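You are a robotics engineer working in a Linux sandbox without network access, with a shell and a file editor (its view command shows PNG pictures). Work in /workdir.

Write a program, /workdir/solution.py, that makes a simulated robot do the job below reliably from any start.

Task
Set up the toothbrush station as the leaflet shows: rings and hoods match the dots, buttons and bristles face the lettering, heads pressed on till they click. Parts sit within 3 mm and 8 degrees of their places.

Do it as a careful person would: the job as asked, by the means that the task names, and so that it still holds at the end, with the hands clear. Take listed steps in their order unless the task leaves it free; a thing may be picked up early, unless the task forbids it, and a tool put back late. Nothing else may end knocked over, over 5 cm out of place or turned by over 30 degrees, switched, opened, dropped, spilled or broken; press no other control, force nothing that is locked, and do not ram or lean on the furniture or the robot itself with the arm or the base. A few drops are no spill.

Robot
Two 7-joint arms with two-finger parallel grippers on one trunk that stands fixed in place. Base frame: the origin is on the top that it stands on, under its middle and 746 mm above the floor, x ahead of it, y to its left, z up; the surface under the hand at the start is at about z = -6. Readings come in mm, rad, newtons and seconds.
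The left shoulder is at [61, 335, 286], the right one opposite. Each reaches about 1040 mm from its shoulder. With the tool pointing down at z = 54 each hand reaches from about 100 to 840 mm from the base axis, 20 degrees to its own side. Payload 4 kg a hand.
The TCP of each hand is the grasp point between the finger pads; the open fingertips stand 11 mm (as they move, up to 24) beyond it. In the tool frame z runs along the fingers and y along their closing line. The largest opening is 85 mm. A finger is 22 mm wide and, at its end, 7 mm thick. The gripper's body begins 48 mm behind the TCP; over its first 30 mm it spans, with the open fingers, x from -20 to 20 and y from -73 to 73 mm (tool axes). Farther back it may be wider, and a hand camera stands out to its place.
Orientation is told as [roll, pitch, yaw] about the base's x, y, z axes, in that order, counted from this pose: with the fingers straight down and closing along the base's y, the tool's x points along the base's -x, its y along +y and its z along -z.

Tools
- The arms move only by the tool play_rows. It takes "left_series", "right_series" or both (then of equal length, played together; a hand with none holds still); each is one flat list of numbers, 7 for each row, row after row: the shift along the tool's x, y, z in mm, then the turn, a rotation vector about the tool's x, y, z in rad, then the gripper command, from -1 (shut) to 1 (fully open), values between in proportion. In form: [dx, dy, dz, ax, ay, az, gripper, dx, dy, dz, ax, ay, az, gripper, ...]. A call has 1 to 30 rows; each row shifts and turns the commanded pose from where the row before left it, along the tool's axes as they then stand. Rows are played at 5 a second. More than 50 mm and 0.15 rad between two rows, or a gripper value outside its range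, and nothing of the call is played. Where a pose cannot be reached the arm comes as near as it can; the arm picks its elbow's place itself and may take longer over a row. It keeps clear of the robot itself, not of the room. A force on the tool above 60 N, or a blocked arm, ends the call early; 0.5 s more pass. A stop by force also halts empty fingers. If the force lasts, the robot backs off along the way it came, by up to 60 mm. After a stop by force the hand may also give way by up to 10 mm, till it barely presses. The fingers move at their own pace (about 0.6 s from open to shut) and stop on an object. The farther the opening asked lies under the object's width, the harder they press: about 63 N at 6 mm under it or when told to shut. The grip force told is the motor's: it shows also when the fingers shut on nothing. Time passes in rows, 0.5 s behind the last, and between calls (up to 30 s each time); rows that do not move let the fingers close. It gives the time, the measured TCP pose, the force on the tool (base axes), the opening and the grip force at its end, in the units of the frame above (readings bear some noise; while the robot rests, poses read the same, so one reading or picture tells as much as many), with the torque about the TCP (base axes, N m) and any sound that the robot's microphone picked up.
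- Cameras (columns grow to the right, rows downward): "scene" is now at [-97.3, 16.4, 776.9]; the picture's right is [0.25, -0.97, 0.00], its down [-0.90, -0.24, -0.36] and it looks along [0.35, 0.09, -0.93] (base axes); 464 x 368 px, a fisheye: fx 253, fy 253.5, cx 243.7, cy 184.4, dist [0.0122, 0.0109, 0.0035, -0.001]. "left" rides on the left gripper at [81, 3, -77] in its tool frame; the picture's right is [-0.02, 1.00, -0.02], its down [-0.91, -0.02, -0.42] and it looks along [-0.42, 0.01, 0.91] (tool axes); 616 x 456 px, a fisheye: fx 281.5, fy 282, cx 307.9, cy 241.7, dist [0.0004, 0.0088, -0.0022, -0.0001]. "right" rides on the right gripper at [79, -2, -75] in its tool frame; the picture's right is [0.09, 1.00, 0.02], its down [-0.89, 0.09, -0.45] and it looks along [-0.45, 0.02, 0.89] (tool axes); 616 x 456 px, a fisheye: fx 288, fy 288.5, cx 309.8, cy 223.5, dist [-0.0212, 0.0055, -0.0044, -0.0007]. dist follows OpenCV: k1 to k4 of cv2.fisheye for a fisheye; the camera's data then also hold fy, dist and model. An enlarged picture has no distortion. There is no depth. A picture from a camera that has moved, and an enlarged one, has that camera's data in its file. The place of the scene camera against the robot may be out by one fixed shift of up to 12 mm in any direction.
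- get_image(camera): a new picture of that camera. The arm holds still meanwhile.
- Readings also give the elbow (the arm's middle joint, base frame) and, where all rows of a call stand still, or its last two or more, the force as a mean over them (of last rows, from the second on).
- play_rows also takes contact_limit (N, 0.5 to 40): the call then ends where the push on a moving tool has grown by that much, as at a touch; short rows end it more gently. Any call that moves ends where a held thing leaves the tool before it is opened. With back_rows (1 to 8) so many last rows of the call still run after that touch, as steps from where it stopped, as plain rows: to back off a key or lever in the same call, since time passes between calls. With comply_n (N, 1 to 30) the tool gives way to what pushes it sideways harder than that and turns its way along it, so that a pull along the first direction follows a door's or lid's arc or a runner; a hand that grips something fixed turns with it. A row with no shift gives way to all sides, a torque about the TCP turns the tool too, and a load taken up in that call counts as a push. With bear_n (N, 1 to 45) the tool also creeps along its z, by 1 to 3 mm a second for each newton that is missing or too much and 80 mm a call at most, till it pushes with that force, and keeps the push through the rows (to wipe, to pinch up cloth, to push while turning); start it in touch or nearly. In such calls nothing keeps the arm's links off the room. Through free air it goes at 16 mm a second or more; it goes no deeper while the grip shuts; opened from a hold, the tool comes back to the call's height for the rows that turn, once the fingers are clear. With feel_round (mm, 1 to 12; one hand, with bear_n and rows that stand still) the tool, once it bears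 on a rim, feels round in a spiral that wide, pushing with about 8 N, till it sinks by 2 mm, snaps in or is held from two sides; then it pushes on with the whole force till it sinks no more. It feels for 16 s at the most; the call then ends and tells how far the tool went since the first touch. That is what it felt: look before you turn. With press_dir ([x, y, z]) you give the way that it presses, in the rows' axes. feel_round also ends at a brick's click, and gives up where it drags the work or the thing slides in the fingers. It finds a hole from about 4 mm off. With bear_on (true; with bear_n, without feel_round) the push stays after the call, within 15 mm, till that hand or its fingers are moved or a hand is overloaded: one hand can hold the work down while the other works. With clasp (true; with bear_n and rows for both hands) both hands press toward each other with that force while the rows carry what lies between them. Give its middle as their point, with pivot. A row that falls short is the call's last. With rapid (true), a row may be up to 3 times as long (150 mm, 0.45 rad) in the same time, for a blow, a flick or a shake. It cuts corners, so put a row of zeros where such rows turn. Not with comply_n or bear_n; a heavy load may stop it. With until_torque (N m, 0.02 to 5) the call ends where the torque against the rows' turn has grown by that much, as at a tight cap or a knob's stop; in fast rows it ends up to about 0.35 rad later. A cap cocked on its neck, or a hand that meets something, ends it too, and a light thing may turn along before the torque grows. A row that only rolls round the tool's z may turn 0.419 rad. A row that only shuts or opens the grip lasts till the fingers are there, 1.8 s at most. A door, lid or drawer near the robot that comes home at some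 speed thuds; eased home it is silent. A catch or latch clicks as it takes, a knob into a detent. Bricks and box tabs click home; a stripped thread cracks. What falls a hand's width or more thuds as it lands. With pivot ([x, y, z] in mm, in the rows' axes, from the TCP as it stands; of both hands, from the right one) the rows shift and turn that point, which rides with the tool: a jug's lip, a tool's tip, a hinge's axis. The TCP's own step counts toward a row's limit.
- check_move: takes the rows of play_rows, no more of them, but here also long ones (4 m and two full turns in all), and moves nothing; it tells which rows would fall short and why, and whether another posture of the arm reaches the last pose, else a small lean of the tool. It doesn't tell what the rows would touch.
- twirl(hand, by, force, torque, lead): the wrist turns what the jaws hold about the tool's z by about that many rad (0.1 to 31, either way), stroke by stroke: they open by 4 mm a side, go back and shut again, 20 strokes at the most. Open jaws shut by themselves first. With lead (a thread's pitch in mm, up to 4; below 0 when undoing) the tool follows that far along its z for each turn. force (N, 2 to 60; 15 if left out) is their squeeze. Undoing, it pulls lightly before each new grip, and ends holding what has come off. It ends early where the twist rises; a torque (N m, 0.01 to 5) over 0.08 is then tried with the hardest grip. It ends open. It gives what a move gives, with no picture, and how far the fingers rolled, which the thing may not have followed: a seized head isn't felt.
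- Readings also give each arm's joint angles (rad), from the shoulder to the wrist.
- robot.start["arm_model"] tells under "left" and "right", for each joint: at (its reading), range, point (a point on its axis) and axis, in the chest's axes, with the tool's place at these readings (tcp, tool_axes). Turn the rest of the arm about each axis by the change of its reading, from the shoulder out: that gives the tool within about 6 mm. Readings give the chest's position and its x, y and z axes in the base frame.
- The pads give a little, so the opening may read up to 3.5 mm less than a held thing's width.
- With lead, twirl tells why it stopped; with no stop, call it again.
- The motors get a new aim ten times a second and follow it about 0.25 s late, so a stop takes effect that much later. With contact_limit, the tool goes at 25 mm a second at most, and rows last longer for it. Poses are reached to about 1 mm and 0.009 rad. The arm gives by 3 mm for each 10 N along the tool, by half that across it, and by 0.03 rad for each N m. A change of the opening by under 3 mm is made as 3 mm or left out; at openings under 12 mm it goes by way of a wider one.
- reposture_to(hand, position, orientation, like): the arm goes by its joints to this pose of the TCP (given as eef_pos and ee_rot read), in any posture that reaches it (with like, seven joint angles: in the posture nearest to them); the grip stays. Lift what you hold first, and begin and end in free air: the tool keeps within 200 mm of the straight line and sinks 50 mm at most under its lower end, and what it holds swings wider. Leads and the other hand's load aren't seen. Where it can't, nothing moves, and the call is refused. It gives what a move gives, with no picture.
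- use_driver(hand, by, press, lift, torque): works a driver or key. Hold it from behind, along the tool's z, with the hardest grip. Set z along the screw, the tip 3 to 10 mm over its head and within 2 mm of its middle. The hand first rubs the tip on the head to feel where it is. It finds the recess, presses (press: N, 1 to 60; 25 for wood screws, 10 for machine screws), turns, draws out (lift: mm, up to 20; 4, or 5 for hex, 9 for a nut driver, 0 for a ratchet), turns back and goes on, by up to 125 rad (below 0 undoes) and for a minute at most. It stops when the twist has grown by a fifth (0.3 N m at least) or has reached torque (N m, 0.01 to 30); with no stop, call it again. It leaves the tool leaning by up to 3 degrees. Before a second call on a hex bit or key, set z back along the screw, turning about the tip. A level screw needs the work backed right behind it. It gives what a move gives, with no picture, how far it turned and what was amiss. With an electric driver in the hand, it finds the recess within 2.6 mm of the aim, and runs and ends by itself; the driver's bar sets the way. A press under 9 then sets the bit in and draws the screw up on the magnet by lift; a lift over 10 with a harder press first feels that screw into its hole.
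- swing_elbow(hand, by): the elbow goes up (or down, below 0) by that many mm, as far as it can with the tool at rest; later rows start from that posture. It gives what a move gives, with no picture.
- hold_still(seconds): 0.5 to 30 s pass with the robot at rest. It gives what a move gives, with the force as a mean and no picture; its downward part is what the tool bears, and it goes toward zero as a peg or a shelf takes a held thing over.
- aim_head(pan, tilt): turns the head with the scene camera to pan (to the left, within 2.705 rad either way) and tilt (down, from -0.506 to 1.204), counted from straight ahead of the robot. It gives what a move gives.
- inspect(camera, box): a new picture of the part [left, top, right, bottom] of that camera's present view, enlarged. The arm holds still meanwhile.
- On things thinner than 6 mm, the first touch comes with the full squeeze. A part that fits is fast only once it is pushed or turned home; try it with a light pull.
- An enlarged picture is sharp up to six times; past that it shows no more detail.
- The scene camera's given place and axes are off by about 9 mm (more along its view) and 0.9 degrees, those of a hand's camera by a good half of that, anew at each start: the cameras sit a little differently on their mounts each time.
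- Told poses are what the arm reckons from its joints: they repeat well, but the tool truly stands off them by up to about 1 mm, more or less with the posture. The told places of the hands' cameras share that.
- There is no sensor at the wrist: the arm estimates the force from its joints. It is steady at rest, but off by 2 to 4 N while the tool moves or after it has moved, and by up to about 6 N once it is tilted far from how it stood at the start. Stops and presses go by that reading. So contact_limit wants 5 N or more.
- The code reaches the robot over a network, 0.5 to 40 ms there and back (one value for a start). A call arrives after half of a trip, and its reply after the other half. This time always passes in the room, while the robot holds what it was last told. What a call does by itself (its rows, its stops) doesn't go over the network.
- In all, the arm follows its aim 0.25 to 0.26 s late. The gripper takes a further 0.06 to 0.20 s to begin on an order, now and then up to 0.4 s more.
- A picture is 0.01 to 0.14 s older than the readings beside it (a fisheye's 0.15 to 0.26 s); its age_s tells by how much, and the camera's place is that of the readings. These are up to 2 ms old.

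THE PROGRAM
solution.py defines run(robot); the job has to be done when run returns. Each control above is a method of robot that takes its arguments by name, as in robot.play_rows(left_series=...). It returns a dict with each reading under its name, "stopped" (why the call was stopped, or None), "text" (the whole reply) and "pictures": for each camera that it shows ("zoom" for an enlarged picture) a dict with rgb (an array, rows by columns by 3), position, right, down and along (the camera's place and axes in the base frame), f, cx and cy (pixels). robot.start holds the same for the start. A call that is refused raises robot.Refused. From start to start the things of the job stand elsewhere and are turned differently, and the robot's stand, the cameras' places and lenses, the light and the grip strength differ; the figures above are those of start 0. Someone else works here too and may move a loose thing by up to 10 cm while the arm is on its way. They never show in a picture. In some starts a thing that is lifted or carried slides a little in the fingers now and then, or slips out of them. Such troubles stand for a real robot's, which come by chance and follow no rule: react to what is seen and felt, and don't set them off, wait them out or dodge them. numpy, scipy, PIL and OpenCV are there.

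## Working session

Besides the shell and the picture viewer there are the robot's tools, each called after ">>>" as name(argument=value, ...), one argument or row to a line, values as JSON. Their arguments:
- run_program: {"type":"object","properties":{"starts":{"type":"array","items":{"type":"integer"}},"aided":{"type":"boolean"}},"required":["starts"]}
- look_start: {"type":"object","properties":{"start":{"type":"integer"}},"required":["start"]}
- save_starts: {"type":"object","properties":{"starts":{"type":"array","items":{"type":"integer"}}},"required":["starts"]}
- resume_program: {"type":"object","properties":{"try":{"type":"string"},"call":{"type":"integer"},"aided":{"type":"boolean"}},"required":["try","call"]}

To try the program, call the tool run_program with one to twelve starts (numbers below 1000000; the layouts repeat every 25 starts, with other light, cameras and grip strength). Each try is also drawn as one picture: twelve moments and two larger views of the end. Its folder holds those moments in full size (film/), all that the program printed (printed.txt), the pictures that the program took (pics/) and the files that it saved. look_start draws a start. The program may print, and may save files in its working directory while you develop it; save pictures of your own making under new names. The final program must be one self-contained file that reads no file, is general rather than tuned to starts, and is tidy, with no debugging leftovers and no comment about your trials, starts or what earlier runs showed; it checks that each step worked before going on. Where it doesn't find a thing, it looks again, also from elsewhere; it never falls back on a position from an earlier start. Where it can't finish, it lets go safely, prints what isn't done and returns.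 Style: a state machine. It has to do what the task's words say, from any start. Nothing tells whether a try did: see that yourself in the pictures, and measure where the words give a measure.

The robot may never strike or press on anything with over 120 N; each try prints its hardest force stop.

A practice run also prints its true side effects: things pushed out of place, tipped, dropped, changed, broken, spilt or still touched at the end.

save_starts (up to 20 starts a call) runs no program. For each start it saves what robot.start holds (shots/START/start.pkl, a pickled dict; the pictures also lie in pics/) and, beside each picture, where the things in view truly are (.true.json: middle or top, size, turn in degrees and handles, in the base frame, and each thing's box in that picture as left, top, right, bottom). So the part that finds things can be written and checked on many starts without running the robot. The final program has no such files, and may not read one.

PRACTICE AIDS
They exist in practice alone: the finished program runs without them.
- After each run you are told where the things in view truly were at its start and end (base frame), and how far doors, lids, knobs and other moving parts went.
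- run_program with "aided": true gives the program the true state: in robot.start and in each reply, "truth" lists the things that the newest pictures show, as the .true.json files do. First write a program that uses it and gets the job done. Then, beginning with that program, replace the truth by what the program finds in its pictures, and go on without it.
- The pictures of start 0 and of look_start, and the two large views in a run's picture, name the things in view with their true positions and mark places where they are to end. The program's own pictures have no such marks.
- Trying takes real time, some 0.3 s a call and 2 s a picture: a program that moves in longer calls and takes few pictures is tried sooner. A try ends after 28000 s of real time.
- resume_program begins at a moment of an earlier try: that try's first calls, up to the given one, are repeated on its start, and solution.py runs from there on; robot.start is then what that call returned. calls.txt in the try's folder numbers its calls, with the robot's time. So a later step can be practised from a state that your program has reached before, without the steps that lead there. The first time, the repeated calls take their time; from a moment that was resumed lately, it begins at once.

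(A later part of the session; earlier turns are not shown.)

```bash
cd /workdir && ls runs | tail -8 && cat runs/053_start48/log.txt | cut -c1-260 | head -80; cat runs/053_start48/printed.txt; cat runs/053_start48/calls.txt | cut -c1-200
```

```text
048_start23
049_start0
049_start1
049_start23
051_start62
052_start62
053_start48
053_start73
>> LOCATE #0
   #1 1.3 aim_ 0 {'pan': 0.0, 'tilt': 1.05} r [498.4, -334.7, 244.3] [0.002, 0.0, 0.0] F [-0.2, 0.2, 0.1] Tz 0.0 o 85.2 0.0 q [-2.4, -1.0, -1.4, 1.6, -1.0, 1.7, -2.2]  
 = located (505.1 80.1 -4.5 | -178.4° lean 0.0°) 0.9736985616138543 ['left']
>> PREPARE #8
   #9 3.8 play 6  l [319.4, 329.2, 349.8] [0.001, -0.009, 0.0] F [0.5, 1.0, -0.3] Tz -0.11 o 85.2 0.2 q [1.6, 0.5, 2.2, 1.9, -0.4, 1.6, -2.5]  
     err l PREPARE 6 move 1 -0.6 -0.7 -0.2 -1.0 -4.0 -0.0
   #10 5.6 play 6  r [616.0, -207.9, 366.0] [-0.005, 0.004, -0.003] F [0.6, -1.0, -1.6] Tz 0.05 o 85.2 0.1 q [-2.6, -0.9, -1.6, 0.7, -1.1, 2.0, -2.9]  
     err r PREPARE 6 move 1 -0.9 -0.9 0.5 -7.0 4.0 -3.0
   #11 6.3 play 1  l [320.2, 329.8, 329.8] [0.0, -0.004, 0.0] F [0.1, 0.7, 1.2] Tz -0.03 o 85.2 0.0 q [1.6, 0.5, 2.2, 1.9, -0.4, 1.5, -2.5]  
     err l PREPARE 1 move 1 0.2 -0.1 -0.2 -2.0 1.0 -0.0
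   #12 12.7 repo 0  l [280.1, 400.0, 365.0] [-0.002, -0.327, -1.567] F [-0.7, 0.9, -0.7] Tz 0.0 o 85.2 0.1 q [-0.6, -0.1, 0.1, 1.8, -0.3, 1.6, -0.9]  
>> SURVEY #12
   #13 13.4 play 1  r [616.5, -206.9, 329.7] [0.002, 0.0, 0.0] F [-0.5, 1.1, -0.7] Tz 0.12 o 85.2 0.0 q [-2.5, -0.9, -1.6, 0.8, -1.1, 2.0, -2.8]  
     err r SURVEY 1 move 1 -0.4 0.1 -0.3 0.0 -0.0 -0.0
   #14 18.6 repo 0  r [509.5, -167.8, 521.2] [-0.606, 0.204, 1.8] F [0.2, -1.8, -0.8] Tz 0.14 o 85.2 0.1 q [-1.4, -0.3, -1.4, 1.3, -0.3, 1.2, -1.3] stopped (right hand): the arm was blocked; the commanded pose is now the measured one ['the right forearm leant 
!! EXC survey #14 Halted ['the right forearm leant on something, up to 33 N', 'stops so far: 1', 'stopped (right hand): the arm was blocked; the commanded pose is now the measured one']
>> RECOVER #14
!! recover -> SURVEY #14 None []
>> SURVEY #14
   #15 20.1 play 4  r [509.1, -168.6, 329.9] [-0.606, 0.202, 1.794] F [0.2, -1.8, 0.5] Tz 0.2 o 85.2 0.1 q [-1.4, -0.4, -1.5, 1.9, -0.4, 0.7, -1.3]  ['the right forearm leant on something, up to 9 N', 'stops so far: 1']
     err r SURVEY 4 move 1 -0.4 -0.8 -0.1 2.0 0.0 -6.0
   #16 21.7 repo 0  r [512.4, -157.4, 389.9] [-0.666, 0.103, 1.798] F [-0.4, 0.2, -0.3] Tz -0.02 o 85.2 0.0 q [-1.3, -0.3, -1.4, 1.8, -0.4, 0.8, -1.3] stopped (right hand): the arm was blocked (upper arm on something outside); the commanded pose is now the mea
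!! EXC survey #16 Halted ['the right upper arm leant on something, up to 61 N', 'hardest press of base, trunk or arm so far: 58 N', 'stops so far: 2', 'stopped (right hand): the arm was blocked (upper arm on something outside); the commanded pose is now the me
>> RECOVER #16
!! recover -> SURVEY #16 None []
>> SURVEY #16
   #17 22.6 play 2  r [511.9, -157.6, 330.4] [-0.666, 0.105, 1.798] F [0.7, -1.4, 1.1] Tz 0.23 o 85.2 0.1 q [-1.4, -0.3, -1.5, 1.9, -0.5, 0.6, -1.3]  ['hardest press of base, trunk or arm so far: 58 N', 'stops so far: 2']
     err r SURVEY 2 move 1 -0.5 -0.2 0.4 -2.0 -0.0 -0.0
   #18 24.6 repo 0  r [514.5, -156.2, 342.5] [-0.673, 0.096, 1.801] F [1.0, 0.0, -1.6] Tz -0.08 o 85.2 0.0 q [-1.4, -0.4, -1.5, 1.9, -0.6, 0.6, -1.2] stopped (right hand): the arm was blocked (upper arm on something outside); the commanded pose is now the meas
!! EXC survey #18 Halted ['the right upper arm leant on something, up to 58 N', 'hardest press of base, trunk or arm so far: 58 N', 'stops so far: 3', 'stopped (right hand): the arm was blocked (upper arm on something outside); the commanded pose is now the me
>> RECOVER #18
!! recover -> SURVEY #18 None []
>> SURVEY #18
   #19 25.3 play 1  r [514.6, -156.3, 329.5] [-0.673, 0.094, 1.801] F [1.1, -1.1, 0.8] Tz 0.3 o 85.2 0.0 q [-1.4, -0.4, -1.5, 1.9, -0.6, 0.6, -1.1]  ['hardest press of base, trunk or arm so far: 58 N', 'stops so far: 3']
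     err r SURVEY 1 move 1 0.1 -0.1 -0.5 2.0 0.0 -0.0
   #20 27.5 repo 0  r [517.1, -146.6, 369.2] [-0.709, 0.038, 1.82] F [1.6, 0.5, -0.9] Tz 0.04 o 85.2 0.1 q [-1.3, -0.4, -1.4, 1.9, -0.7, 0.7, -1.1] stopped (right hand): the arm was blocked (upper arm on something outside); the commanded pose is now the measur
!! EXC survey #20 Halted ['the right upper arm leant on something, up to 63 N', 'hardest press of base, trunk or arm so far: 60 N', 'stops so far: 4', 'stopped (right hand): the arm was blocked (upper arm on something outside); the commanded pose is now the me
>> RECOVER #20
!! recover -> SURVEY #20 None []
>> SURVEY #20
   #21 28.4 play 1  r [516.3, -146.8, 329.8] [-0.709, 0.037, 1.821] F [-1.1, -1.6, -1.5] Tz 0.2 o 85.2 0.1 q [-1.4, -0.4, -1.5, 2.0, -0.7, 0.6, -1.0]  ['hardest press of base, trunk or arm so far: 60 N', 'stops so far: 4']
     err r SURVEY 1 move 1 -0.8 -0.2 -0.2 1.0 0.0 1.0
   #22 30.5 repo 0  r [519.7, -137.3, 359.9] [-0.731, -0.009, 1.841] F [1.2, 1.0, -0.6] Tz -0.02 o 85.2 0.0 q [-1.4, -0.4, -1.4, 1.9, -0.8, 0.6, -1.0] stopped (right hand): the arm was blocked (upper arm on something outside); the commanded pose is now the mea
!! EXC survey #22 Halted ['the right upper arm leant on something, up to 54 N', 'hardest press of base, trunk or arm so far: 60 N', 'stops so far: 5', 'stopped (right hand): the arm was blocked (upper arm on something outside); the commanded pose is now the me
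>> RECOVER #22
!! recover -> SURVEY #22 None []
>> SURVEY #22
   #23 31.3 play 1  r [519.4, -137.7, 329.7] [-0.731, -0.009, 1.841] F [0.5, -0.9, -0.5] Tz 0.24 o 85.2 0.1 q [-1.4, -0.3, -1.5, 2.0, -0.8, 0.5, -0.9]  ['hardest press of base, trunk or arm so far: 60 N', 'stops so far: 5']
     err r SURVEY 1 move 1 -0.3 -0.4 -0.3 0.0 -0.0 -0.0
   #24 33.3 repo 0  r [521.6, -131.9, 346.7] [-0.747, -0.026, 1.852] F [-0.4, -0.8, -1.1] Tz 0.05 o 85.2 0.0 q [-1.4, -0.4, -1.5, 2.0, -0.9, 0.6, -0.9] stopped (right hand): the arm was blocked (upper arm on something outside); the commanded pose is now the me
!! EXC survey #24 Halted ['the right upper arm leant on something, up to 53 N', 'hardest press of base, trunk or arm so far: 60 N', 'stops so far: 6', 'stopped (right hand): the arm was blocked (upper arm on something outside); the commanded pose is now the me
>> RECOVER #24
>> FINISH #24
wall 20.42117142677307 cpu 0.64290598
Not in place: any part (no station seen)
1 1.3 s aim_head
2 1.3 s get_image
3 1.4 s inspect
4 1.4 s inspect
5 1.4 s inspect
6 1.5 s inspect
7 1.5 s inspect
8 1.6 s inspect
9 3.8 s play_rows
10 5.6 s play_rows
11 6.3 s play_rows
12 12.7 s reposture_to
13 13.4 s play_rows
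14 18.6 s reposture_to
15 20.1 s play_rows
16 21.7 s reposture_to
17 22.6 s play_rows
18 24.6 s reposture_to
19 25.3 s play_rows
20 27.5 s reposture_to
21 28.4 s play_rows
22 30.5 s reposture_to
23 31.3 s play_rows
24 33.3 s reposture_to
```

```bash
cd /workdir && wc -l src/*.py && cat src/k_job.py
```

```text
   133 src/a_geometry.py
   165 src/b_shapes.py
   138 src/c_view.py
   107 src/d_station.py
   168 src/e_fit.py
   244 src/f_find.py
    56 src/g_hand.py
   212 src/h_arm.py
   252 src/i_plan.py
   269 src/j_scene.py
   747 src/k_job.py
  2491 total
# ---------------------------------------------------------------- the job

STEPS = (("timer", "tray"), ("beaker",), ("handle",), ("ring",), ("head",), ("hood",))
# How far a part goes into or over its host, how far short of that it is already caught by it,
# from how far above it is aimed, and how far under its width the fingers are told to shut.
Handling = collections.namedtuple("Handling", "entry slack hover squeeze")
HANDLING = {"timer": Handling(22, 10, 20, 5), "tray": Handling(22, 10, 20, 5), "beaker": Handling(22, 10, 20, 5),
            "handle": Handling(22, 10, 65, 8), "ring": Handling(33, 7, 18, 4), "head": Handling(24, 19, 20, 11),
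            "hood": Handling(25, 10, 20, 4)}
HEAD_POSES = ((0.0, 1.05), (0.5, 0.9), (-0.5, 0.9), (0.0, 0.7))  # pan and tilt
ELBOW_ROOM = 330  # an arm that stands nearer to the back wall could strike what hangs there
# Camera places over a hand's half of the table and over the rest of it (x, y, azimuth).
LOOKOUTS = ((170, 460, QUARTER), (430, 410, 0.0), (410, 130, 0.0), (170, 110, -QUARTER))
FURTHER_LOOKOUTS = ((230, -90, -0.8), (480, 20, 0.0), (780, 30, 0.0), (780, 280, 0.0), (620, 260, QUARTER))
# Camera places toward a spot (distance, azimuth, tilt).
CLOSE_LOOKS = ((330, -2.6, -0.1), (380, -QUARTER, 0.2), (290, -0.2, -0.42), (320, 1.2, -0.1))
SEARCH_LOOKS = ((400, -2.6, -0.1), (430, -QUARTER, 0.1), (380, -0.2, -0.42), (400, 1.2, -0.1))
FRONT_LOOKS = ((320, -2.6, 0.2), (320, -3.5, 0.2))
ALL_ROUND = tuple((330, azimuth, 0.15) for azimuth in np.arange(-3, 5) * np.pi / 4)
TILES = corners((-510, -255, 0, 255, 510), (-230, 20, 270), [25])  # round the station
SURE, LIKELY = 0.95, 0.75  # ratings of a find
EASY = 6                   # the cost up to which a hold is an easy one
MOST_TRIES = 14
MOST_SHIFTS = 4
MOST_MISSES = 6
MOST_STAGES = 12
MOST_SURVEYS = 6
MOST_HALTS = 40

State = enum.Enum("State", "LOCATE PREPARE SURVEY CALIBRATE FIND CHOOSE EXAMINE APPROACH GRASP TWIST WRENCH LIFT CARRY "
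                           "AIM INSERT PRESS RELEASE VERIFY INSPECT SEARCH RECOVER FINISH DONE")


class Seat:
    """A part's place, at an offset from its host: the station, or the part in the seat below."""

    def __init__(self, kind, offset, colour=None, below=None, after=None):
        self.kind = kind
        self.offset = np.array(offset, float)
        self.position = self.offset + (below.position if below else 0)
        self.colour = colour
        self.below = below
        self.after = after or below
        self.part = None
        self.inspected = False
        self.tries = 0

    def __str__(self):
        return f"{self.colour} {self.kind}" if self.colour else self.kind

    @property
    def ready(self):
        return self.part is None and self.tries < MOST_TRIES and (self.after is None or self.after.part is not None)

    @property
    def covered(self):
        """The part that lies between the fingers as this seat's part is put over it."""
        return self.below.part if self.kind == "hood" else None

    def takes(self, part):
        return (part.kind, part.colour) == (self.kind, self.colour)

    def stack(self):
        """The seats under this one, and this one."""
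        return (self.after.stack() if self.after else []) + [self]

    def goal(self, station):
        on_part = self.below and self.below.part
        return standing(on_part.point(self.offset) if on_part else station.point(self.position), yaw_of(station.pose))

    def holds(self, part, station):
        """Whether a part sits well in this seat. A handle is at first held to half of what the task allows."""
        goal = self.goal(station)
        askew = wrap(yaw_of(part.pose) - yaw_of(goal), 2 * np.pi / SYMMETRY[self.kind]) * (SYMMETRY[self.kind] <= 2)
        angle = 0.07 if self.kind == "handle" and not self.inspected else 0.12
        return norm(part.middle - part.at(goal).middle) < 2.9 and max(abs(askew), lean_of(part.pose)) < angle

    def bed(self, station):
        """A part that sits well stands upright at its seat's height, more exactly than a picture tells."""
        self.part.pose = standing((*self.part.point((0, 0, self.part.shape.middle[2]))[:2], self.goal(station)[2, 3]),
                                  yaw_of(self.part.pose))


def seats_for(colours):
    """All seats in the leaflet's order, for the dots' colours from left to right."""
    wells = [Seat(kind, (*at, WELL_FLOOR)) for kind, at, _ in WELLS]
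    handles = [seat for seat in wells if seat.kind == "handle"]
    rings = [Seat("ring", (0, 0, 128), colours[COLUMNS.index(seat.offset[0])], seat) for seat in handles]
    heads = [Seat("head", (0, 0, 137.3), None, ring.below, ring) for ring in rings]
    hoods = [Seat("hood", (0, -4.25, 52.3), ring.colour, head) for ring, head in zip(rings, heads)]
    return wells + rings + heads + hoods


class Job:
    """The state machine. Each state is the method of its name, which returns the next state."""

    def __init__(self, robot):
        self.robot = robot
        self.arms = [Arm(robot, name) for name in ("left", "right")]
        self.workers = self.arms  # those that have room to work
        self.arm = self.arms[0]  # the arm at work; the other one is parked
        self.scene = None
        self.seats = []
        self.move = None         # the planned Move of a part
        self.seat = None         # the seat that it goes to; None if it is only set down
        self.held = None         # its pose in the tool's frame while it is gripped
        self.origin = None       # its pose when it was lifted
        self.goal = None         # the pose at which it is to be let go
        self.lost = []           # parts that are no longer where they were
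        self.examined = set()    # the handles of which it is known how they are turned
        self.views = []          # those of the latest survey
        self.shifts = collections.Counter()  # how often each part has been moved other than to its seat
        self.pressing = ()       # the step for which room has just been made
        self.surveys = 0
        self.halts = 0
        self.misses = 0

    def run(self):
        state = State.LOCATE
        while state is not State.DONE:
            try:
                state = getattr(self, state.name.lower())()
            except (Halted, self.robot.Refused):
                self.halts += 1
                state = State.RECOVER if self.halts < MOST_HALTS else State.FINISH

    # -------- getting about

    def other(self, arm):
        return self.arms[arm is self.arms[0]]

    def parking(self, arm):
        """Where a hand waits: out of the other one's way, with the station in its camera's field.

        An arm that has no room to work lies stretched out along the wall, so that its elbow stays low."""
        station = self.scene.station
        if arm in self.workers:
            return hand_pose((280, np.clip(station.middle[1] + arm.side * 380, -500, 400), 365), arm.side * QUARTER, 0.33)
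        x = apply(inverse(station.pose), arm.shoulder)[0]
        return station.pose @ hand_pose((x - np.sign(x) * 560, 290, 370), QUARTER, 0.2)

    def nearer(self, spot):
        return self.workers[-int(spot[1] < self.scene.station.middle[1])]

    def park(self, arm):
        if apart(arm.aim, self.parking(arm), 5, 0.1):
            arm.move(arm.arc(arm.aim)[0])
            arm.swing(self.parking(arm))

    def engage(self, arm):
        self.park(self.other(arm))
        self.arm = arm

    def travel(self, goal, *load):
        """Brings the tool over all things to above a goal; higher while a tall part is unaccounted for.

        A load is carried low, and as little as may be over places from which it would be hard to get back."""
        arm, scene = self.arm, self.scene
        body = np.vstack([hand_skin(round(max(arm.opening, arm.asked)))[::3],
                          *(apply(self.held, part.shape.points) for part in load)])
        prisms = scene.prisms(*load)[len(scene.robot):]
        least = scene.table + max([45 if load else 105] + [2 * SHAPES[kind].radius + 30 for kind, _ in self.missing()])
        direct, *others = [route(arm, goal, body, prisms, least, via)
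                           for via in (scene.courses(arm.aim[:3, 3], goal[:3, 3]) if load else [()])]
        others = [poses for poses in others if all(arm.posture(pose) is not None for pose in poses)]
        arm.follow(min([direct, *others], key=lambda poses: scene.risk(poses, body)), bool(load))

    def look_round(self, spot, radius, looks, ahead=0.0):
        """Views of a spot from those of several sides, counted from the azimuth ahead, that the hand can get to."""
        arm, views, prisms = self.arm, [], self.obstacles(self.arm)
        for distance, azimuth, tilt in looks:
            straight = arm.viewpoint(spot, distance, ahead + arm.side * azimuth, tilt)
            lens = (straight @ arm.mount)[:3, 3]
            for pose in (standing(lens, aside) @ shift(-lens) @ straight for aside in (0, 0.6, -0.6, 1.2, -1.2)):
                if strain(arm, pose) < np.inf and not crowding(apply(pose, hand_skin(round(FULL_OPENING))), prisms):
                    arm.move(arm.arc(pose)[0])
                    arm.asked = FULL_OPENING
                    arm.follow([*arm.arc(pose), pose])
                    views.append(arm.look(ball(spot, radius)))
                    break
        return views

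    # -------- keeping track of the parts

    def loose(self):
        return [part for part in self.scene.parts if all(seat.part is not part for seat in self.seats)]

    def unexamined(self):
        return [part for part in self.loose() if part.kind == "handle" and part not in self.examined]

    def missing(self):
        """How many parts of each (kind, colour) are still to be found."""
        return (collections.Counter((seat.kind, seat.colour) for seat in self.seats)
                - collections.Counter((part.kind, part.colour) for part in self.scene.parts))

    def find_missing(self, views, area, enough=SURE):
        """Looks for the missing parts in views: first for those that stand or lie flat, then for any other.

        Once a part has been lost and may lean anyhow, a flat guess has to be very good to end the search.
        Returns the leads to those that are still missing."""
        scene, rated = self.scene, collections.defaultdict(list)
        for stage, least in enumerate((SURE if scene.vacated else LIKELY, SURE, enough)):
            for (kind, colour), count in sorted(self.missing().items(), key=lambda item: -SHAPES[item[0][0]].radius):
                model = Thing(kind, scene.station.scale, np.eye(4), colour)
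                if stage < 2:
                    sides = SIDES[kind] if stage else (-Z, *SIDES[kind]) if kind == "hood" else (-Z,)
                    guesses, spread = scene.flat_guesses(model, count, views, area, sides), ON_SUPPORT
                else:
                    guesses, spread = strays(model, views, area, scene.relief), ANY_WAY
                rated[kind, colour] += scene.rate(guesses, views, spread)
                for part in scene.adopt(rated[kind, colour], count, least, views):
                    may_be_racked = "rack" not in scene.props or part.bottom > scene.table + 3
                    if kind == "handle" and lean_of(part.pose) < 0.1 and may_be_racked and not scene.rack_of(part):
                        scene.find_rack(part, views)
        return [lead for key in self.missing() for lead in scene.leads(rated[key])]

    def look_near(self, thing, enough):
        """If the like of a thing is missing, looks round its place from close by. Returns further leads."""
        if not self.missing()[thing.kind, thing.colour]:
            return []
        spot = thing.middle * (1, 1, 0)
        self.engage(self.nearer(spot))
        area = np.clip(area_round(spot[None], 190), *self.scene.area)
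        return self.find_missing(self.look_round(spot, 170, SEARCH_LOOKS), area, enough)

    def lose(self, part):
        self.scene.parts.remove(part)
        self.lost.append(part)
        self.scene.vacated.append(part.middle)
        return State.SEARCH

    def holding(self):
        return self.arm.opening > max(self.arm.asked + 1, self.move.width - 5)

    @property
    def place(self):
        """The tool's pose that brings the held part to its goal."""
        return self.goal @ inverse(self.held)

    # -------- planning

    def obstacles(self, arm, *but):
        other = self.other(arm)
        parked = Prism(np.vstack([outline(800, 100, at=spot) for spot in (other.shoulder, self.parking(other)[:, 3])]))
        return self.scene.prisms(*but) + self.scene.walls + [parked]

    def plan(self, part, goals, *but, **options):
        return plan_move(part, goals, {arm: self.obstacles(arm, part, *but) for arm in self.workers}, **options)

    def can_pick(self, part, limit, *but, coming=()):
        """Whether a hand can take a part at a cost under a limit, with some things gone and these prisms added."""
        obstacles = {arm: [*self.obstacles(arm, part, *but), *coming] for arm in self.workers}
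        return any(best_hold(arm, part, grasp, obstacles[arm]).cost < limit for grasp in grasps_of(part, True) for arm in obstacles)

    def candidates(self, seat):
        """The loose parts for a seat. One that lies across it or is nearly in it is the only one."""
        spot = seat.goal(self.scene.station)[:3, 3]
        parts = [part for part in self.loose() if seat.takes(part)]
        return [part for part in parts if Prism(part.points()).beside(spot) < 15 and part.top > spot[2]] or parts

    def jam(self, part):
        rack = self.scene.rack_of(part) if part.kind == "handle" else None
        return untwist(part, rack) if rack else 0.0

    def plan_twist(self, seat):
        """A Move that frees a handle in the rack, while the others still weigh that down. A stubborn one waits for room."""
        parts = self.candidates(seat)
        for part in parts:
            if self.jam(part) and self.shifts[part] < 2 * (1 + len(COLUMNS) - len(parts)):
                goal = spun(part, self.jam(part)).pose
                if self.shifts[part]:
                    yield from sorted(self.plan_wrench(part, goal), key=lambda move: move.cost + move.brace.cost)
                yield self.plan(part, [goal])

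    def plan_wrench(self, part, goal):
        """Moves that turn a handle in its socket while the other hand holds the rack, without crossing the arms."""
        scene, rack = self.scene, self.scene.rack_of(part)
        for arm, helper in itertools.permutations(self.workers, 2):
            move = plan_move(part, [goal], {arm: scene.prisms(part) + scene.walls})
            if move:
                hand = [Prism(apply(pose, solid.points), 12) for pose in (move.pick, move.goal @ move.grasp)
< truncated lines 294-471 >
...ed = self.move.pick
        self.travel(planned)
        views = [arm.look(ball(part.middle, 120))]
        for other in self.loose():
            if norm(other.middle - part.middle) < 180 and not self.scene.misses_at(other) and self.scene.gone(other, views[0]):
                return self.lose(other)
        self.scene.track(part, views, ON_SUPPORT)
        if apart(planned, self.move.pick, 9, 0.25):
            return State.CHOOSE
        arm.move(shift(Z * self.move.clearance) @ self.move.pick, speed=100, settle=2)
        views.append(arm.look(ball(part.middle, part.shape.radius + 12)))
        if part.kind != "handle":
            part.pose = oriented(part, views, self.scene.blockers(part)).pose
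        if not self.scene.track(part, views, NEARBY):
            return self.lose(part)
        return State.CHOOSE if apart(planned, self.move.pick, 9, 0.25) else State.GRASP

    def grasp(self):
        """Shuts the fingers on the part; their opening has to be its width then."""
        arm, part, pick = self.arm, self.move.part, self.move.pick
        above = shift(Z * self.move.clearance) @ pick
        arm.move(above, speed=50)
        arm.feel(pick)
        if (arm.pose - pick)[2, 3] < 3:
            arm.grip(self.move.width - HANDLING[part.kind].squeeze)
            if self.holding() and arm.opening < self.move.width + 2 + 18 * abs(pick[2, 1]):
                for seat in self.seats:
                    seat.part = None if seat.part is part else seat.part
                self.held = centred(inverse(arm.pose) @ part.pose @ self.move.spin, self.move.grasp)
                self.goal, self.origin = self.move.goal, arm.pose @ self.held
                self.misses = arm.clicks = 0
                if self.scene.rack_of(part.at(self.goal)):
                    return State.TWIST
                return State.LIFT if apart(self.origin, self.goal, 20, 0.3) else State.INSERT
            arm.grip(self.move.opening)
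        arm.failed.append(pick)
        arm.move(above, speed=60)
        return self.lose(part)

    def twist(self):
        """Turns a handle in its socket by stages, rocking it and pressing it down, for as long as the grip is good.

        A rack that goes along is turned back, which it does easily with the pressure off."""
        arm, part, props = self.arm, self.move.part, self.scene.props
        rack, foot = props["rack"], part.point((0, 0, 9))
        arm.failed.append(self.move.pick)
        for _ in range(MOST_STAGES):
            angle = wrap(yaw_of(self.goal) - yaw_of(arm.pose @ self.held))
            stages = int(abs(angle) / 0.25) + 1
            arm.bear(36)
            rock(arm, foot, rack.pose[:3, 0], 3, twist=angle / stages)
            arm.ease()
            self.scene.find_rack(part, [either.look(rack.points()) for either in self.arms])
            strayed = wrap(yaw_of(props["rack"].pose) - yaw_of(rack.pose))
            went_along = 0.05 < strayed * np.sign(angle) < 0.4
            if went_along:
                arm.move(standing(foot, -strayed) @ shift(-foot) @ arm.aim, turn_speed=0.3)
            if stages == 1 and not went_along or (self.place - arm.pose)[2, 3] > 28 or arm.opening > 30 * part.scale:
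                break
        return State.RELEASE

    def wrench(self):
        """Turns a stubborn handle in its socket, rocking it, while the other hand holds the rack."""
        part, rack = self.move.part, self.move.brace.part
        self.examined.discard(part)
        moves = sorted((self.move, self.move.brace), key=lambda move: move.arm is not self.nearer(rack.middle))
        self.engage(moves[0].arm)
        with self.gripping(moves[0]), self.gripping(moves[1]):
            angle = wrap(yaw_of(self.move.goal) - yaw_of(part.pose))
            rock(self.move.arm, part.point((0, 0, 9)), rack.pose[:3, 0], 3 + int(15 * abs(angle)), twist=angle)
        return State.EXAMINE

    @contextlib.contextmanager
    def gripping(self, move):
        """Holds a thing for a while. Whatever happens, the hand lets go and is parked afterwards."""
        self.arm = arm = move.arm
        arm.asked = move.opening
        arm.failed.append(move.pick)
        try:
            self.travel(move.pick)
            arm.move(shift(Z * move.clearance) @ move.pick, speed=100, settle=2)
            arm.feel(move.pick)
            if (arm.pose - move.pick)[2, 3] < 3:
                arm.grip(move.width - 8)
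            if abs(arm.opening - move.width) > 5:
                raise Halted(arm.text)
            yield
        finally:
            arm.grip(move.opening)
            self.park(arm)

    def lift(self):
        """Raises the part. A handle is drawn by stages; if the rack comes along, it is put back and worked loose."""
        arm, part, start = self.arm, self.move.part, self.arm.aim
        rack = self.scene.rack_of(part)
        if not rack:
            arm.move(shift(Z * 30) @ start, speed=40)
            return State.CARRY if self.holding() else State.RECOVER
        if self.misses:
            rock(arm, part.point((0, 0, 9)), rack.pose[:3, 0], 12, rise=20, swivel=0.12)
        for rise in (24 if self.misses else 12, 40):
            arm.move(shift(Z * rise) @ start, speed=30, settle=1)
            part.pose = arm.pose @ self.held
            if not self.holding():
                return State.RECOVER
            views = [either.look(rack.points()) for either in self.arms]
            if self.scene.rack_rose(views, part, rise):
                arm.feel(start)
                part.pose = self.origin
                return self.miss(State.LIFT, 3)
        if self.misses:
            self.scene.find_rack(part.at(self.origin), views)
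        self.misses = 0
        return State.CARRY

    def carry(self):
        self.travel(self.place, self.move.part)
        return State.AIM if self.holding() else State.RECOVER

    def aim(self):
        """Hovers over the goal and sees how the part hangs in the fingers and where its host stands.

        A head that turns out to face the wrong way is set down again."""
        arm, part, seat = self.arm, self.move.part, self.seat
        handling = HANDLING[part.kind]
        arm.move(shift(Z * (handling.entry * part.scale + handling.hover)) @ self.place, speed=100, settle=2)
        part.pose = arm.pose @ self.held
        points = np.vstack([ball(part.middle, part.shape.radius + 5), ball(self.goal[:3, 3] + Z * 10, 38)])
        own, aside = arm.look(points), self.other(arm).look(points)
        if seat:
            host, play = (seat.below.part, HOST_PLAY) if seat.below else (self.scene.station, STATION_PLAY)
            blockers = self.scene.blockers(host) + arm.solids()
            host = fit(host, [own], play, blockers, shift(host.point(seat.offset)))
            aside = aligned(aside, host, STATION_PLAY, blockers)
            self.goal = standing(host.point(seat.offset), yaw_of(self.goal))
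        slid = [part.at(shift(Z * -drop) @ arm.pose @ turn(Y * angle) @ self.held)
                for drop in (0, 4, 8, 13) for angle in (0, -0.08, 0.08, -0.18, 0.18)]
        blockers = self.scene.blockers(part) + arm.solids()
        seen = best_fit(slid, [own, aside], IN_HAND, blockers, arm.pose)
        if agreement(seen, [own], blockers)[0] > 0.6:
            part.pose, self.held = seen.pose, inverse(arm.pose) @ seen.pose
        if seat and part.kind == "head" and banding(part.at(part.pose @ turn(Z * np.pi)), [own]) > banding(part, [own]) + 0.12:
            return self.miss(State.AIM, MOST_MISSES)
        unsure = unit(arm.pose[:3, 0] * (1, 1, 0))
        self.goal = shift(unsure * 1.5 * (self.misses // 2) * (-1) ** self.misses) @ self.goal
        return State.INSERT

    def insert(self):
        """Lowers the part till it is borne. It has to have gone all the way by then."""
        arm, part = self.arm, self.move.part
        arm.move(at_height(self.place, max(arm.aim[2, 3], self.place[2, 3] + 4)), speed=25, turn_speed=0.2)
        borne = arm.feel(shift(Z * -9) @ self.place)
        short = (arm.pose - self.place)[2, 3]
        if not self.holding() or not self.seat:
            return State.RELEASE
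        if borne and short < HANDLING[part.kind].slack:
            return State.PRESS if part.kind == "head" else State.RELEASE
        return self.miss(State.AIM, 2 - borne) if apart(self.origin, self.goal, 20, 0.3) else State.RELEASE

    def miss(self, again, weight=1):
        """Counts a failed go. After too many, the part is set down: on a free spot, or where it came from."""
        self.misses += weight
        if self.misses < MOST_MISSES:
            return again
        arm, part = self.arm, self.move.part
        arm.failed.append(arm.pose)
        stuck = again is State.LIFT or not self.seat
        if self.seat and self.seat.after:
            self.seat.after.inspected = False
        self.seat, self.goal, self.misses = None, arm.pose @ self.held if stuck else self.origin, 0
        if stuck:
            return State.INSERT
        grasp, prisms, least = Grasp(0, inverse(self.held), self.move.width, False), self.obstacles(arm, part), np.inf
        for pose in self.scene.free_poses(part, [-Z]):
            hold = best_hold(arm, part.at(pose), grasp, prisms)
            if hold.cost < least:
                least, self.goal = hold.cost, pose @ hold.spin
        return State.CARRY

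    def press(self):
        """Pushes the head on, harder and harder, till it clicks."""
        arm = self.arm
        with contextlib.suppress(Halted):
            for _ in range(22):
                if arm.force[2] > (12 if arm.clicks else 49):
                    break
                arm.move(shift(Z * -2) @ arm.aim, speed=12)
        arm.ease()
        return State.RELEASE

    def release(self):
        arm, part = self.arm, self.move.part
        girth = 2 * np.abs(apply(self.held, part.shape.points)[:, 1]).max()
        arm.grip((self.move.width if self.seat else girth) + 8)
        top = max(part.at(pose).top for pose in (arm.pose @ self.held, self.goal))
        part.pose, self.held = self.goal, None
        if self.seat:
            self.seat.part, self.seat.inspected = part, False
        self.examined.discard(part)
        arm.move(shift(Z * (top + 12 - lowest_point(arm.pose, arm.asked))) @ arm.aim, speed=80, settle=2)
        return State.EXAMINE if part.kind == "handle" and self.scene.rack_of(part) else State.VERIFY

    def verify(self):
        """Sees whether the part stayed where it was let go."""
        part = self.move.part
        there = self.scene.track(part, [self.arm.look(ball(part.middle, part.shape.radius + 18))], NEARBY)
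        if self.seat:
            return State.CHOOSE if there and self.seat.holds(part, self.scene.station) else State.INSPECT
        return State.CHOOSE if there else self.lose(part)

    def inspect(self):
        """Looks at newly seated parts, and those under them, from the front. One that sits badly counts as loose."""
        station = self.scene.station
        stacks = [seat.stack() for seat in self.seats if seat.part and not seat.inspected]
        seats = [seat for seat in self.seats if seat.part and any(seat in stack for stack in stacks)]
        points = np.vstack([seat.part.points() for seat in seats] + [station.point(DOTS)])
        spot = (points.min(0) + points.max(0)) / 2
        views = []
        for arm in (self.arm, self.other(self.arm)):
            if len(views) < 2 and arm in self.workers:
                self.engage(arm)
                views += self.look_round(spot, norm(points - spot).max() + 10, FRONT_LOOKS, yaw_of(station.pose) + QUARTER)
        views = [aligned(view, station, STATION_PLAY, self.scene.blockers(station)) for view in views]
        for seat in seats:
            part, blockers = seat.part, self.scene.blockers(seat.part)
            rises = np.linspace(0, HANDLING[part.kind].entry, 6)
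            tips = (0, -0.18, 0.18) if part.kind == "tray" else (0,)
            guesses = [part.at(shift(Z * rise) @ part.pose @ turn(Y * tip)) for tip in tips for rise in rises]
            seen = best_fit(guesses, views, IN_SEAT, blockers)
            if (part.kind == "handle" and not (seat.holds(seen, station) and shade(seen, views, blockers) > 0.2)
                    or part.kind == "head" and banding(seen, views, blockers) < -0.1):
                seen = fit(oriented(seen, views, blockers), views, IN_SEAT, blockers)
            part.pose = seen.pose
            if views and agreement(part, views, blockers)[0] < (0.5 if seat.holds(part, station) or seat.below else 0.72):
                seat.part = None
                self.lose(part)
            elif seat.holds(part, station):
                seat.bed(station)
            elif seat.tries < MOST_TRIES:
                seat.part = None
            seat.inspected = True
        return State.SEARCH if self.lost else State.CHOOSE

    def search(self):
        """Looks round where parts were last seen, and over the whole table if that doesn't do."""
        while self.lost:
            for lead in self.look_near(self.lost.pop(), SURE):
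                self.look_near(lead, LIKELY)
        return State.SURVEY if self.missing() and self.surveys < MOST_SURVEYS else State.CHOOSE

    def recover(self):
        """Goes on after a move that was cut short or a part that left the fingers."""
        arm = self.arm
        if "the robot's body" in arm.text:
            arm.back_off()
        if not self.seats:
            return State.SURVEY if self.scene and self.surveys < MOST_SURVEYS else State.FINISH
        if self.held is None:
            if self.move:
                arm.failed.append(self.move.pick)
            return State.SEARCH if self.lost else State.CHOOSE
        arm.grip(arm.asked)
        if self.holding() and not self.scene.rack_of(self.move.part.at(arm.pose @ self.held)):
            return self.miss(State.CARRY, 3)
        if self.holding():
            self.seat, self.goal = None, self.origin
            arm.failed.append(self.move.pick)
            arm.feel(self.place)
        if norm((arm.pose - self.place)[:2, 3]) < 8:
            return State.RELEASE
        self.move.part.pose, self.held = arm.pose @ self.held, None
        arm.grip(self.move.opening)
        return self.lose(self.move.part)

    def finish(self):
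        """Sets down what is still held, takes the hands away and tells what isn't done."""
        with contextlib.suppress(Halted, self.robot.Refused):
            if self.held is not None:
                self.arm.feel(at_height(self.arm.aim, self.scene.table))
                self.arm.grip(self.move.opening)
            if self.scene:
                self.park(self.arm)
        undone = [str(seat) for seat in self.seats if seat.part is None] if self.seats else ["any part (no station seen)"]
        print("Not in place: " + ", ".join(undone) if undone else "The toothbrush station is set up.")
        return State.DONE


def run(robot):
    Job(robot).run()
```

```bash
cd /workdir && sed -n 292,474p src/k_job.py
```

```text
    def plan_detour(self, seat):
        """A Move of a part to a free spot: one from where it can be brought on to a seat, or else any."""
        for part in self.candidates(seat):
            lying = lean_of(part.pose) > 0.3
            stops = self.scene.free_poses(part, (-Z, *SIDES[part.kind]) if lying else (-Z,))
            yield self.plan(part, [seat.goal(self.scene.station)], seat.covered, stops=stops)
            if lying and self.shifts[part] < MOST_SHIFTS:
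                yield from self.plan_aside(part)

    def plan_aside(self, part):
        """A Move of a part to a free spot. Before a handle leaves the rack, those that jam there are freed."""
        if self.scene.rack_of(part):
            yield from self.plan_twist(next(seat for seat in self.seats if seat.takes(part)))
        yield self.plan(part, self.scene.free_poses(part, [-part.pose[2, :3]]), seating=False)

    def plan_clearing(self, seat):
        """A Move that takes a neighbour out of the way of a part for a seat; at need one that is seated already."""
        seated = [other.part for other in self.seats if other.part and other.kind in ("timer", "tray", "beaker")]
        for part in self.candidates(seat):
            loose = sorted(self.loose(), key=lambda other: -norm(other.middle - part.middle))
            near = [other for other in seated + loose[:-1] if self.shifts[other] < MOST_SHIFTS
                    and norm(other.middle - part.middle) < part.shape.radius + 2 * other.shape.radius + 50]
            for limit in (EASY, np.inf):
                if self.can_pick(part, limit, *near):
                    for other in list(near):
                        if self.can_pick(part, limit, *(rest for rest in near if rest is not other)):
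                            near.remove(other)
                    yield from itertools.chain.from_iterable(map(self.plan_aside, near[::-1]))

    def plan_ahead(self, _):
        """A Move that takes a part from where a hand will hardly get at it once more seats are filled."""
        station, loose = self.scene.station, self.loose()
        for part in loose:
            if Prism(station.points()).beside(part.middle) < 100 and part.bottom < self.scene.table + 4 and self.shifts[part] < 2:
                last = max(index for index, seat in enumerate(self.seats) if seat.kind == part.kind)
                coming = [Prism(solid.points) for seat in self.seats[:last + 1] if not seat.part and self.candidates(seat) != [part]
                          for solid in Thing(seat.kind, station.scale, seat.goal(station)).solids()]
                if coming and any(not self.can_pick(part, limit + 2, *loose, coming=coming) and self.can_pick(part, limit, *loose)
                                  for limit in (EASY, np.inf)):
                    yield from self.plan_aside(part)

    # -------- states

    def locate(self):
        """The head finds the station roughly. That tells where the walls are, before the arms go anywhere."""
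        camera = Camera("scene", self.robot.start["pictures"]["scene"])
        for pan, tilt in HEAD_POSES:
            self.robot.aim_head(pan=pan, tilt=tilt)
            lens = inverse(told_pose(self.robot.get_image(camera="scene")["pictures"]["scene"]))
            boxes = [camera.box(apply(lens, ball(spot, 260))) for spot in corners((280, 500), (-160, 0, 160), [30])]
            station = find_station([View(camera, self.robot.inspect(camera="scene", box=box)["pictures"]["zoom"]) for box in boxes])
            if station:
                self.scene = Scene(station, [arm.shoulder for arm in self.arms])
                self.workers = [arm for arm in self.arms if self.scene.walls[0].beside(arm.shoulder) > ELBOW_ROOM]
                return State.PREPARE if self.workers else State.FINISH
        return State.FINISH

    def prepare(self):
        """Raises the hands and parks them."""
        for arm in self.arms:
            arm.walls = self.scene.walls
            spot = (320, arm.shoulder[1], 350) if arm in self.workers else self.parking(arm)[:3, 3]
            arm.move(at_height(arm.aim, max(arm.aim[2, 3], 330)), shift(spot - arm.aim[:3, 3]) @ arm.aim)
        self.park(self.arm)
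        return State.SURVEY

    def survey(self):
        """The hands look over the table, each time from somewhat different places."""
        swerve = 0.15 * ((self.surveys + 1) // 2) * (-1) ** self.surveys
        bias, tiles = self.scene.top.centre[1] / 1000, apply(self.scene.station.pose, TILES)
        self.surveys += 1
        self.views = []
        for arm in self.workers:
            self.engage(arm)
            self.park(arm)
            for x, y, azimuth in LOOKOUTS + FURTHER_LOOKOUTS * (len(self.workers) == 1):
                spot = np.array([x, (arm.side + bias) * y, 0.0])
                for view in self.look_round(spot, 400, [(440, azimuth, -0.42)], swerve):
                    self.views += [view] + [arm.look(tile + corners((-150, 150), (-150, 150), [0])) for tile in tiles if arm.faces(tile)]
        return State.FIND if self.seats else State.CALIBRATE

    def calibrate(self):
        """Finds the station exactly. Its dots, seen from all round, show how the hands' cameras sit."""
        again = State.SURVEY if self.surveys < MOST_SURVEYS else State.FINISH
        station = find_station(self.views)
        if not station:
            return again
        spot = station.point(DOTS.mean(0))
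        for arm in self.arms[::-1]:
            if arm in self.workers:
                self.engage(arm)
                self.views += self.look_round(spot, 115, CLOSE_LOOKS)
            else:
                self.views.append(arm.look(ball(spot, 115)))
        for reach in (20, 5):
            sightings = read_dots(self.views, station, reach)
            if len({(view.camera, index) for view, index, *_ in sightings}) < len(self.arms) * len(DOTS):
                return again
            station, misfit = fit_cameras(sightings, station)
        if misfit > 2:
            return again
        balance(self.views, station)
        self.scene.props["station"] = station
        self.seats = seats_for(dot_colours(sightings))
        return State.FIND

    def find(self):
        """Finds the props and the parts in the survey's views."""
        self.park(self.arm)
        self.scene.find_top(self.views)
        self.scene.find_leaflet(self.views)
        self.scene.find_board(self.views)
        views, self.views = self.views, []
        for lead in self.find_missing(views, self.scene.area):
            self.look_near(lead, LIKELY)
        return State.CHOOSE

    def choose(self):
        """Plans the next move of the first step that isn't done. Each step is inspected before the next.

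        A part for which there is no move is looked at anew."""
        for kinds in (self.pressing, *STEPS):
            seats = [seat for seat in self.seats if seat.kind in kinds]
            ready = [seat for seat in seats if seat.ready]
            if ready and "handle" in kinds and self.unexamined():
                return State.EXAMINE
            planners = self.plan_twist, self.plan_seating, self.plan_detour, self.plan_clearing
            for planner, seat in (*zip([self.plan_ahead], ready), *itertools.product(planners, ready)):
                self.move = next(filter(None, planner(seat)), None)
                if self.move and self.move.part in self.unexamined():
                    return State.EXAMINE
                if self.move:
                    self.seat = None if apart(self.move.goal, seat.goal(self.scene.station), 1, 4) else seat
                    seat.tries += planner in (self.plan_seating, self.plan_detour)
                    self.shifts[self.move.part] += self.seat is None
                    self.pressing = kinds if planner == self.plan_clearing else ()
                    return State.WRENCH if self.move.brace else State.APPROACH
            if any(seat.part and not seat.inspected for seat in seats):
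                return State.INSPECT
            if any(self.missing()[seat.kind, seat.colour] for seat in ready) and self.surveys < MOST_SURVEYS:
                return State.SURVEY
            for seat in ready:
                for part in self.candidates(seat):
                    if self.scene.misses_at(part) < 2:
                        seat.tries += 1
                        return self.lose(part)
        return State.FINISH

    def examine(self):
        """Looks at loose handles from all round to see how they and their rack are turned."""
        first = self.unexamined()[0]
        parts = [part for part in self.unexamined() if norm(part.middle - first.middle) < 200]
        self.examined.update(parts)
        spot = np.mean([part.middle for part in parts], 0)
        self.engage(self.nearer(spot))
        views = self.look_round(spot, max(norm(part.middle - spot) for part in parts) + 80, ALL_ROUND)
        for part in parts if views else ():
            part.pose = oriented(part, views, self.scene.blockers(part)).pose
        if views and self.scene.rack_of(first):
            self.scene.find_rack(first, views)
        return State.CHOOSE

    def approach(self):
        """Comes down over the part, looking twice whether it and its neighbours are still there."""
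        arm, part = self.move.arm, self.move.part
        self.engage(arm)
        arm.asked = self.move.opening
        planned = self.move.pick
        self.travel(planned)
        views = [arm.look(ball(part.middle, 120))]
        for other in self.loose():
            if norm(other.middle - part.middle) < 180 and not self.scene.misses_at(other) and self.scene.gone(other, views[0]):
                return self.lose(other)
        self.scene.track(part, views, ON_SUPPORT)
        if apart(planned, self.move.pick, 9, 0.25):
            return State.CHOOSE
        arm.move(shift(Z * self.move.clearance) @ self.move.pick, speed=100, settle=2)
        views.append(arm.look(ball(part.middle, part.shape.radius + 12)))
        if part.kind != "handle":
            part.pose = oriented(part, views, self.scene.blockers(part)).pose
        if not self.scene.track(part, views, NEARBY):
            return self.lose(part)
        return State.CHOOSE if apart(planned, self.move.pick, 9, 0.25) else State.GRASP
```

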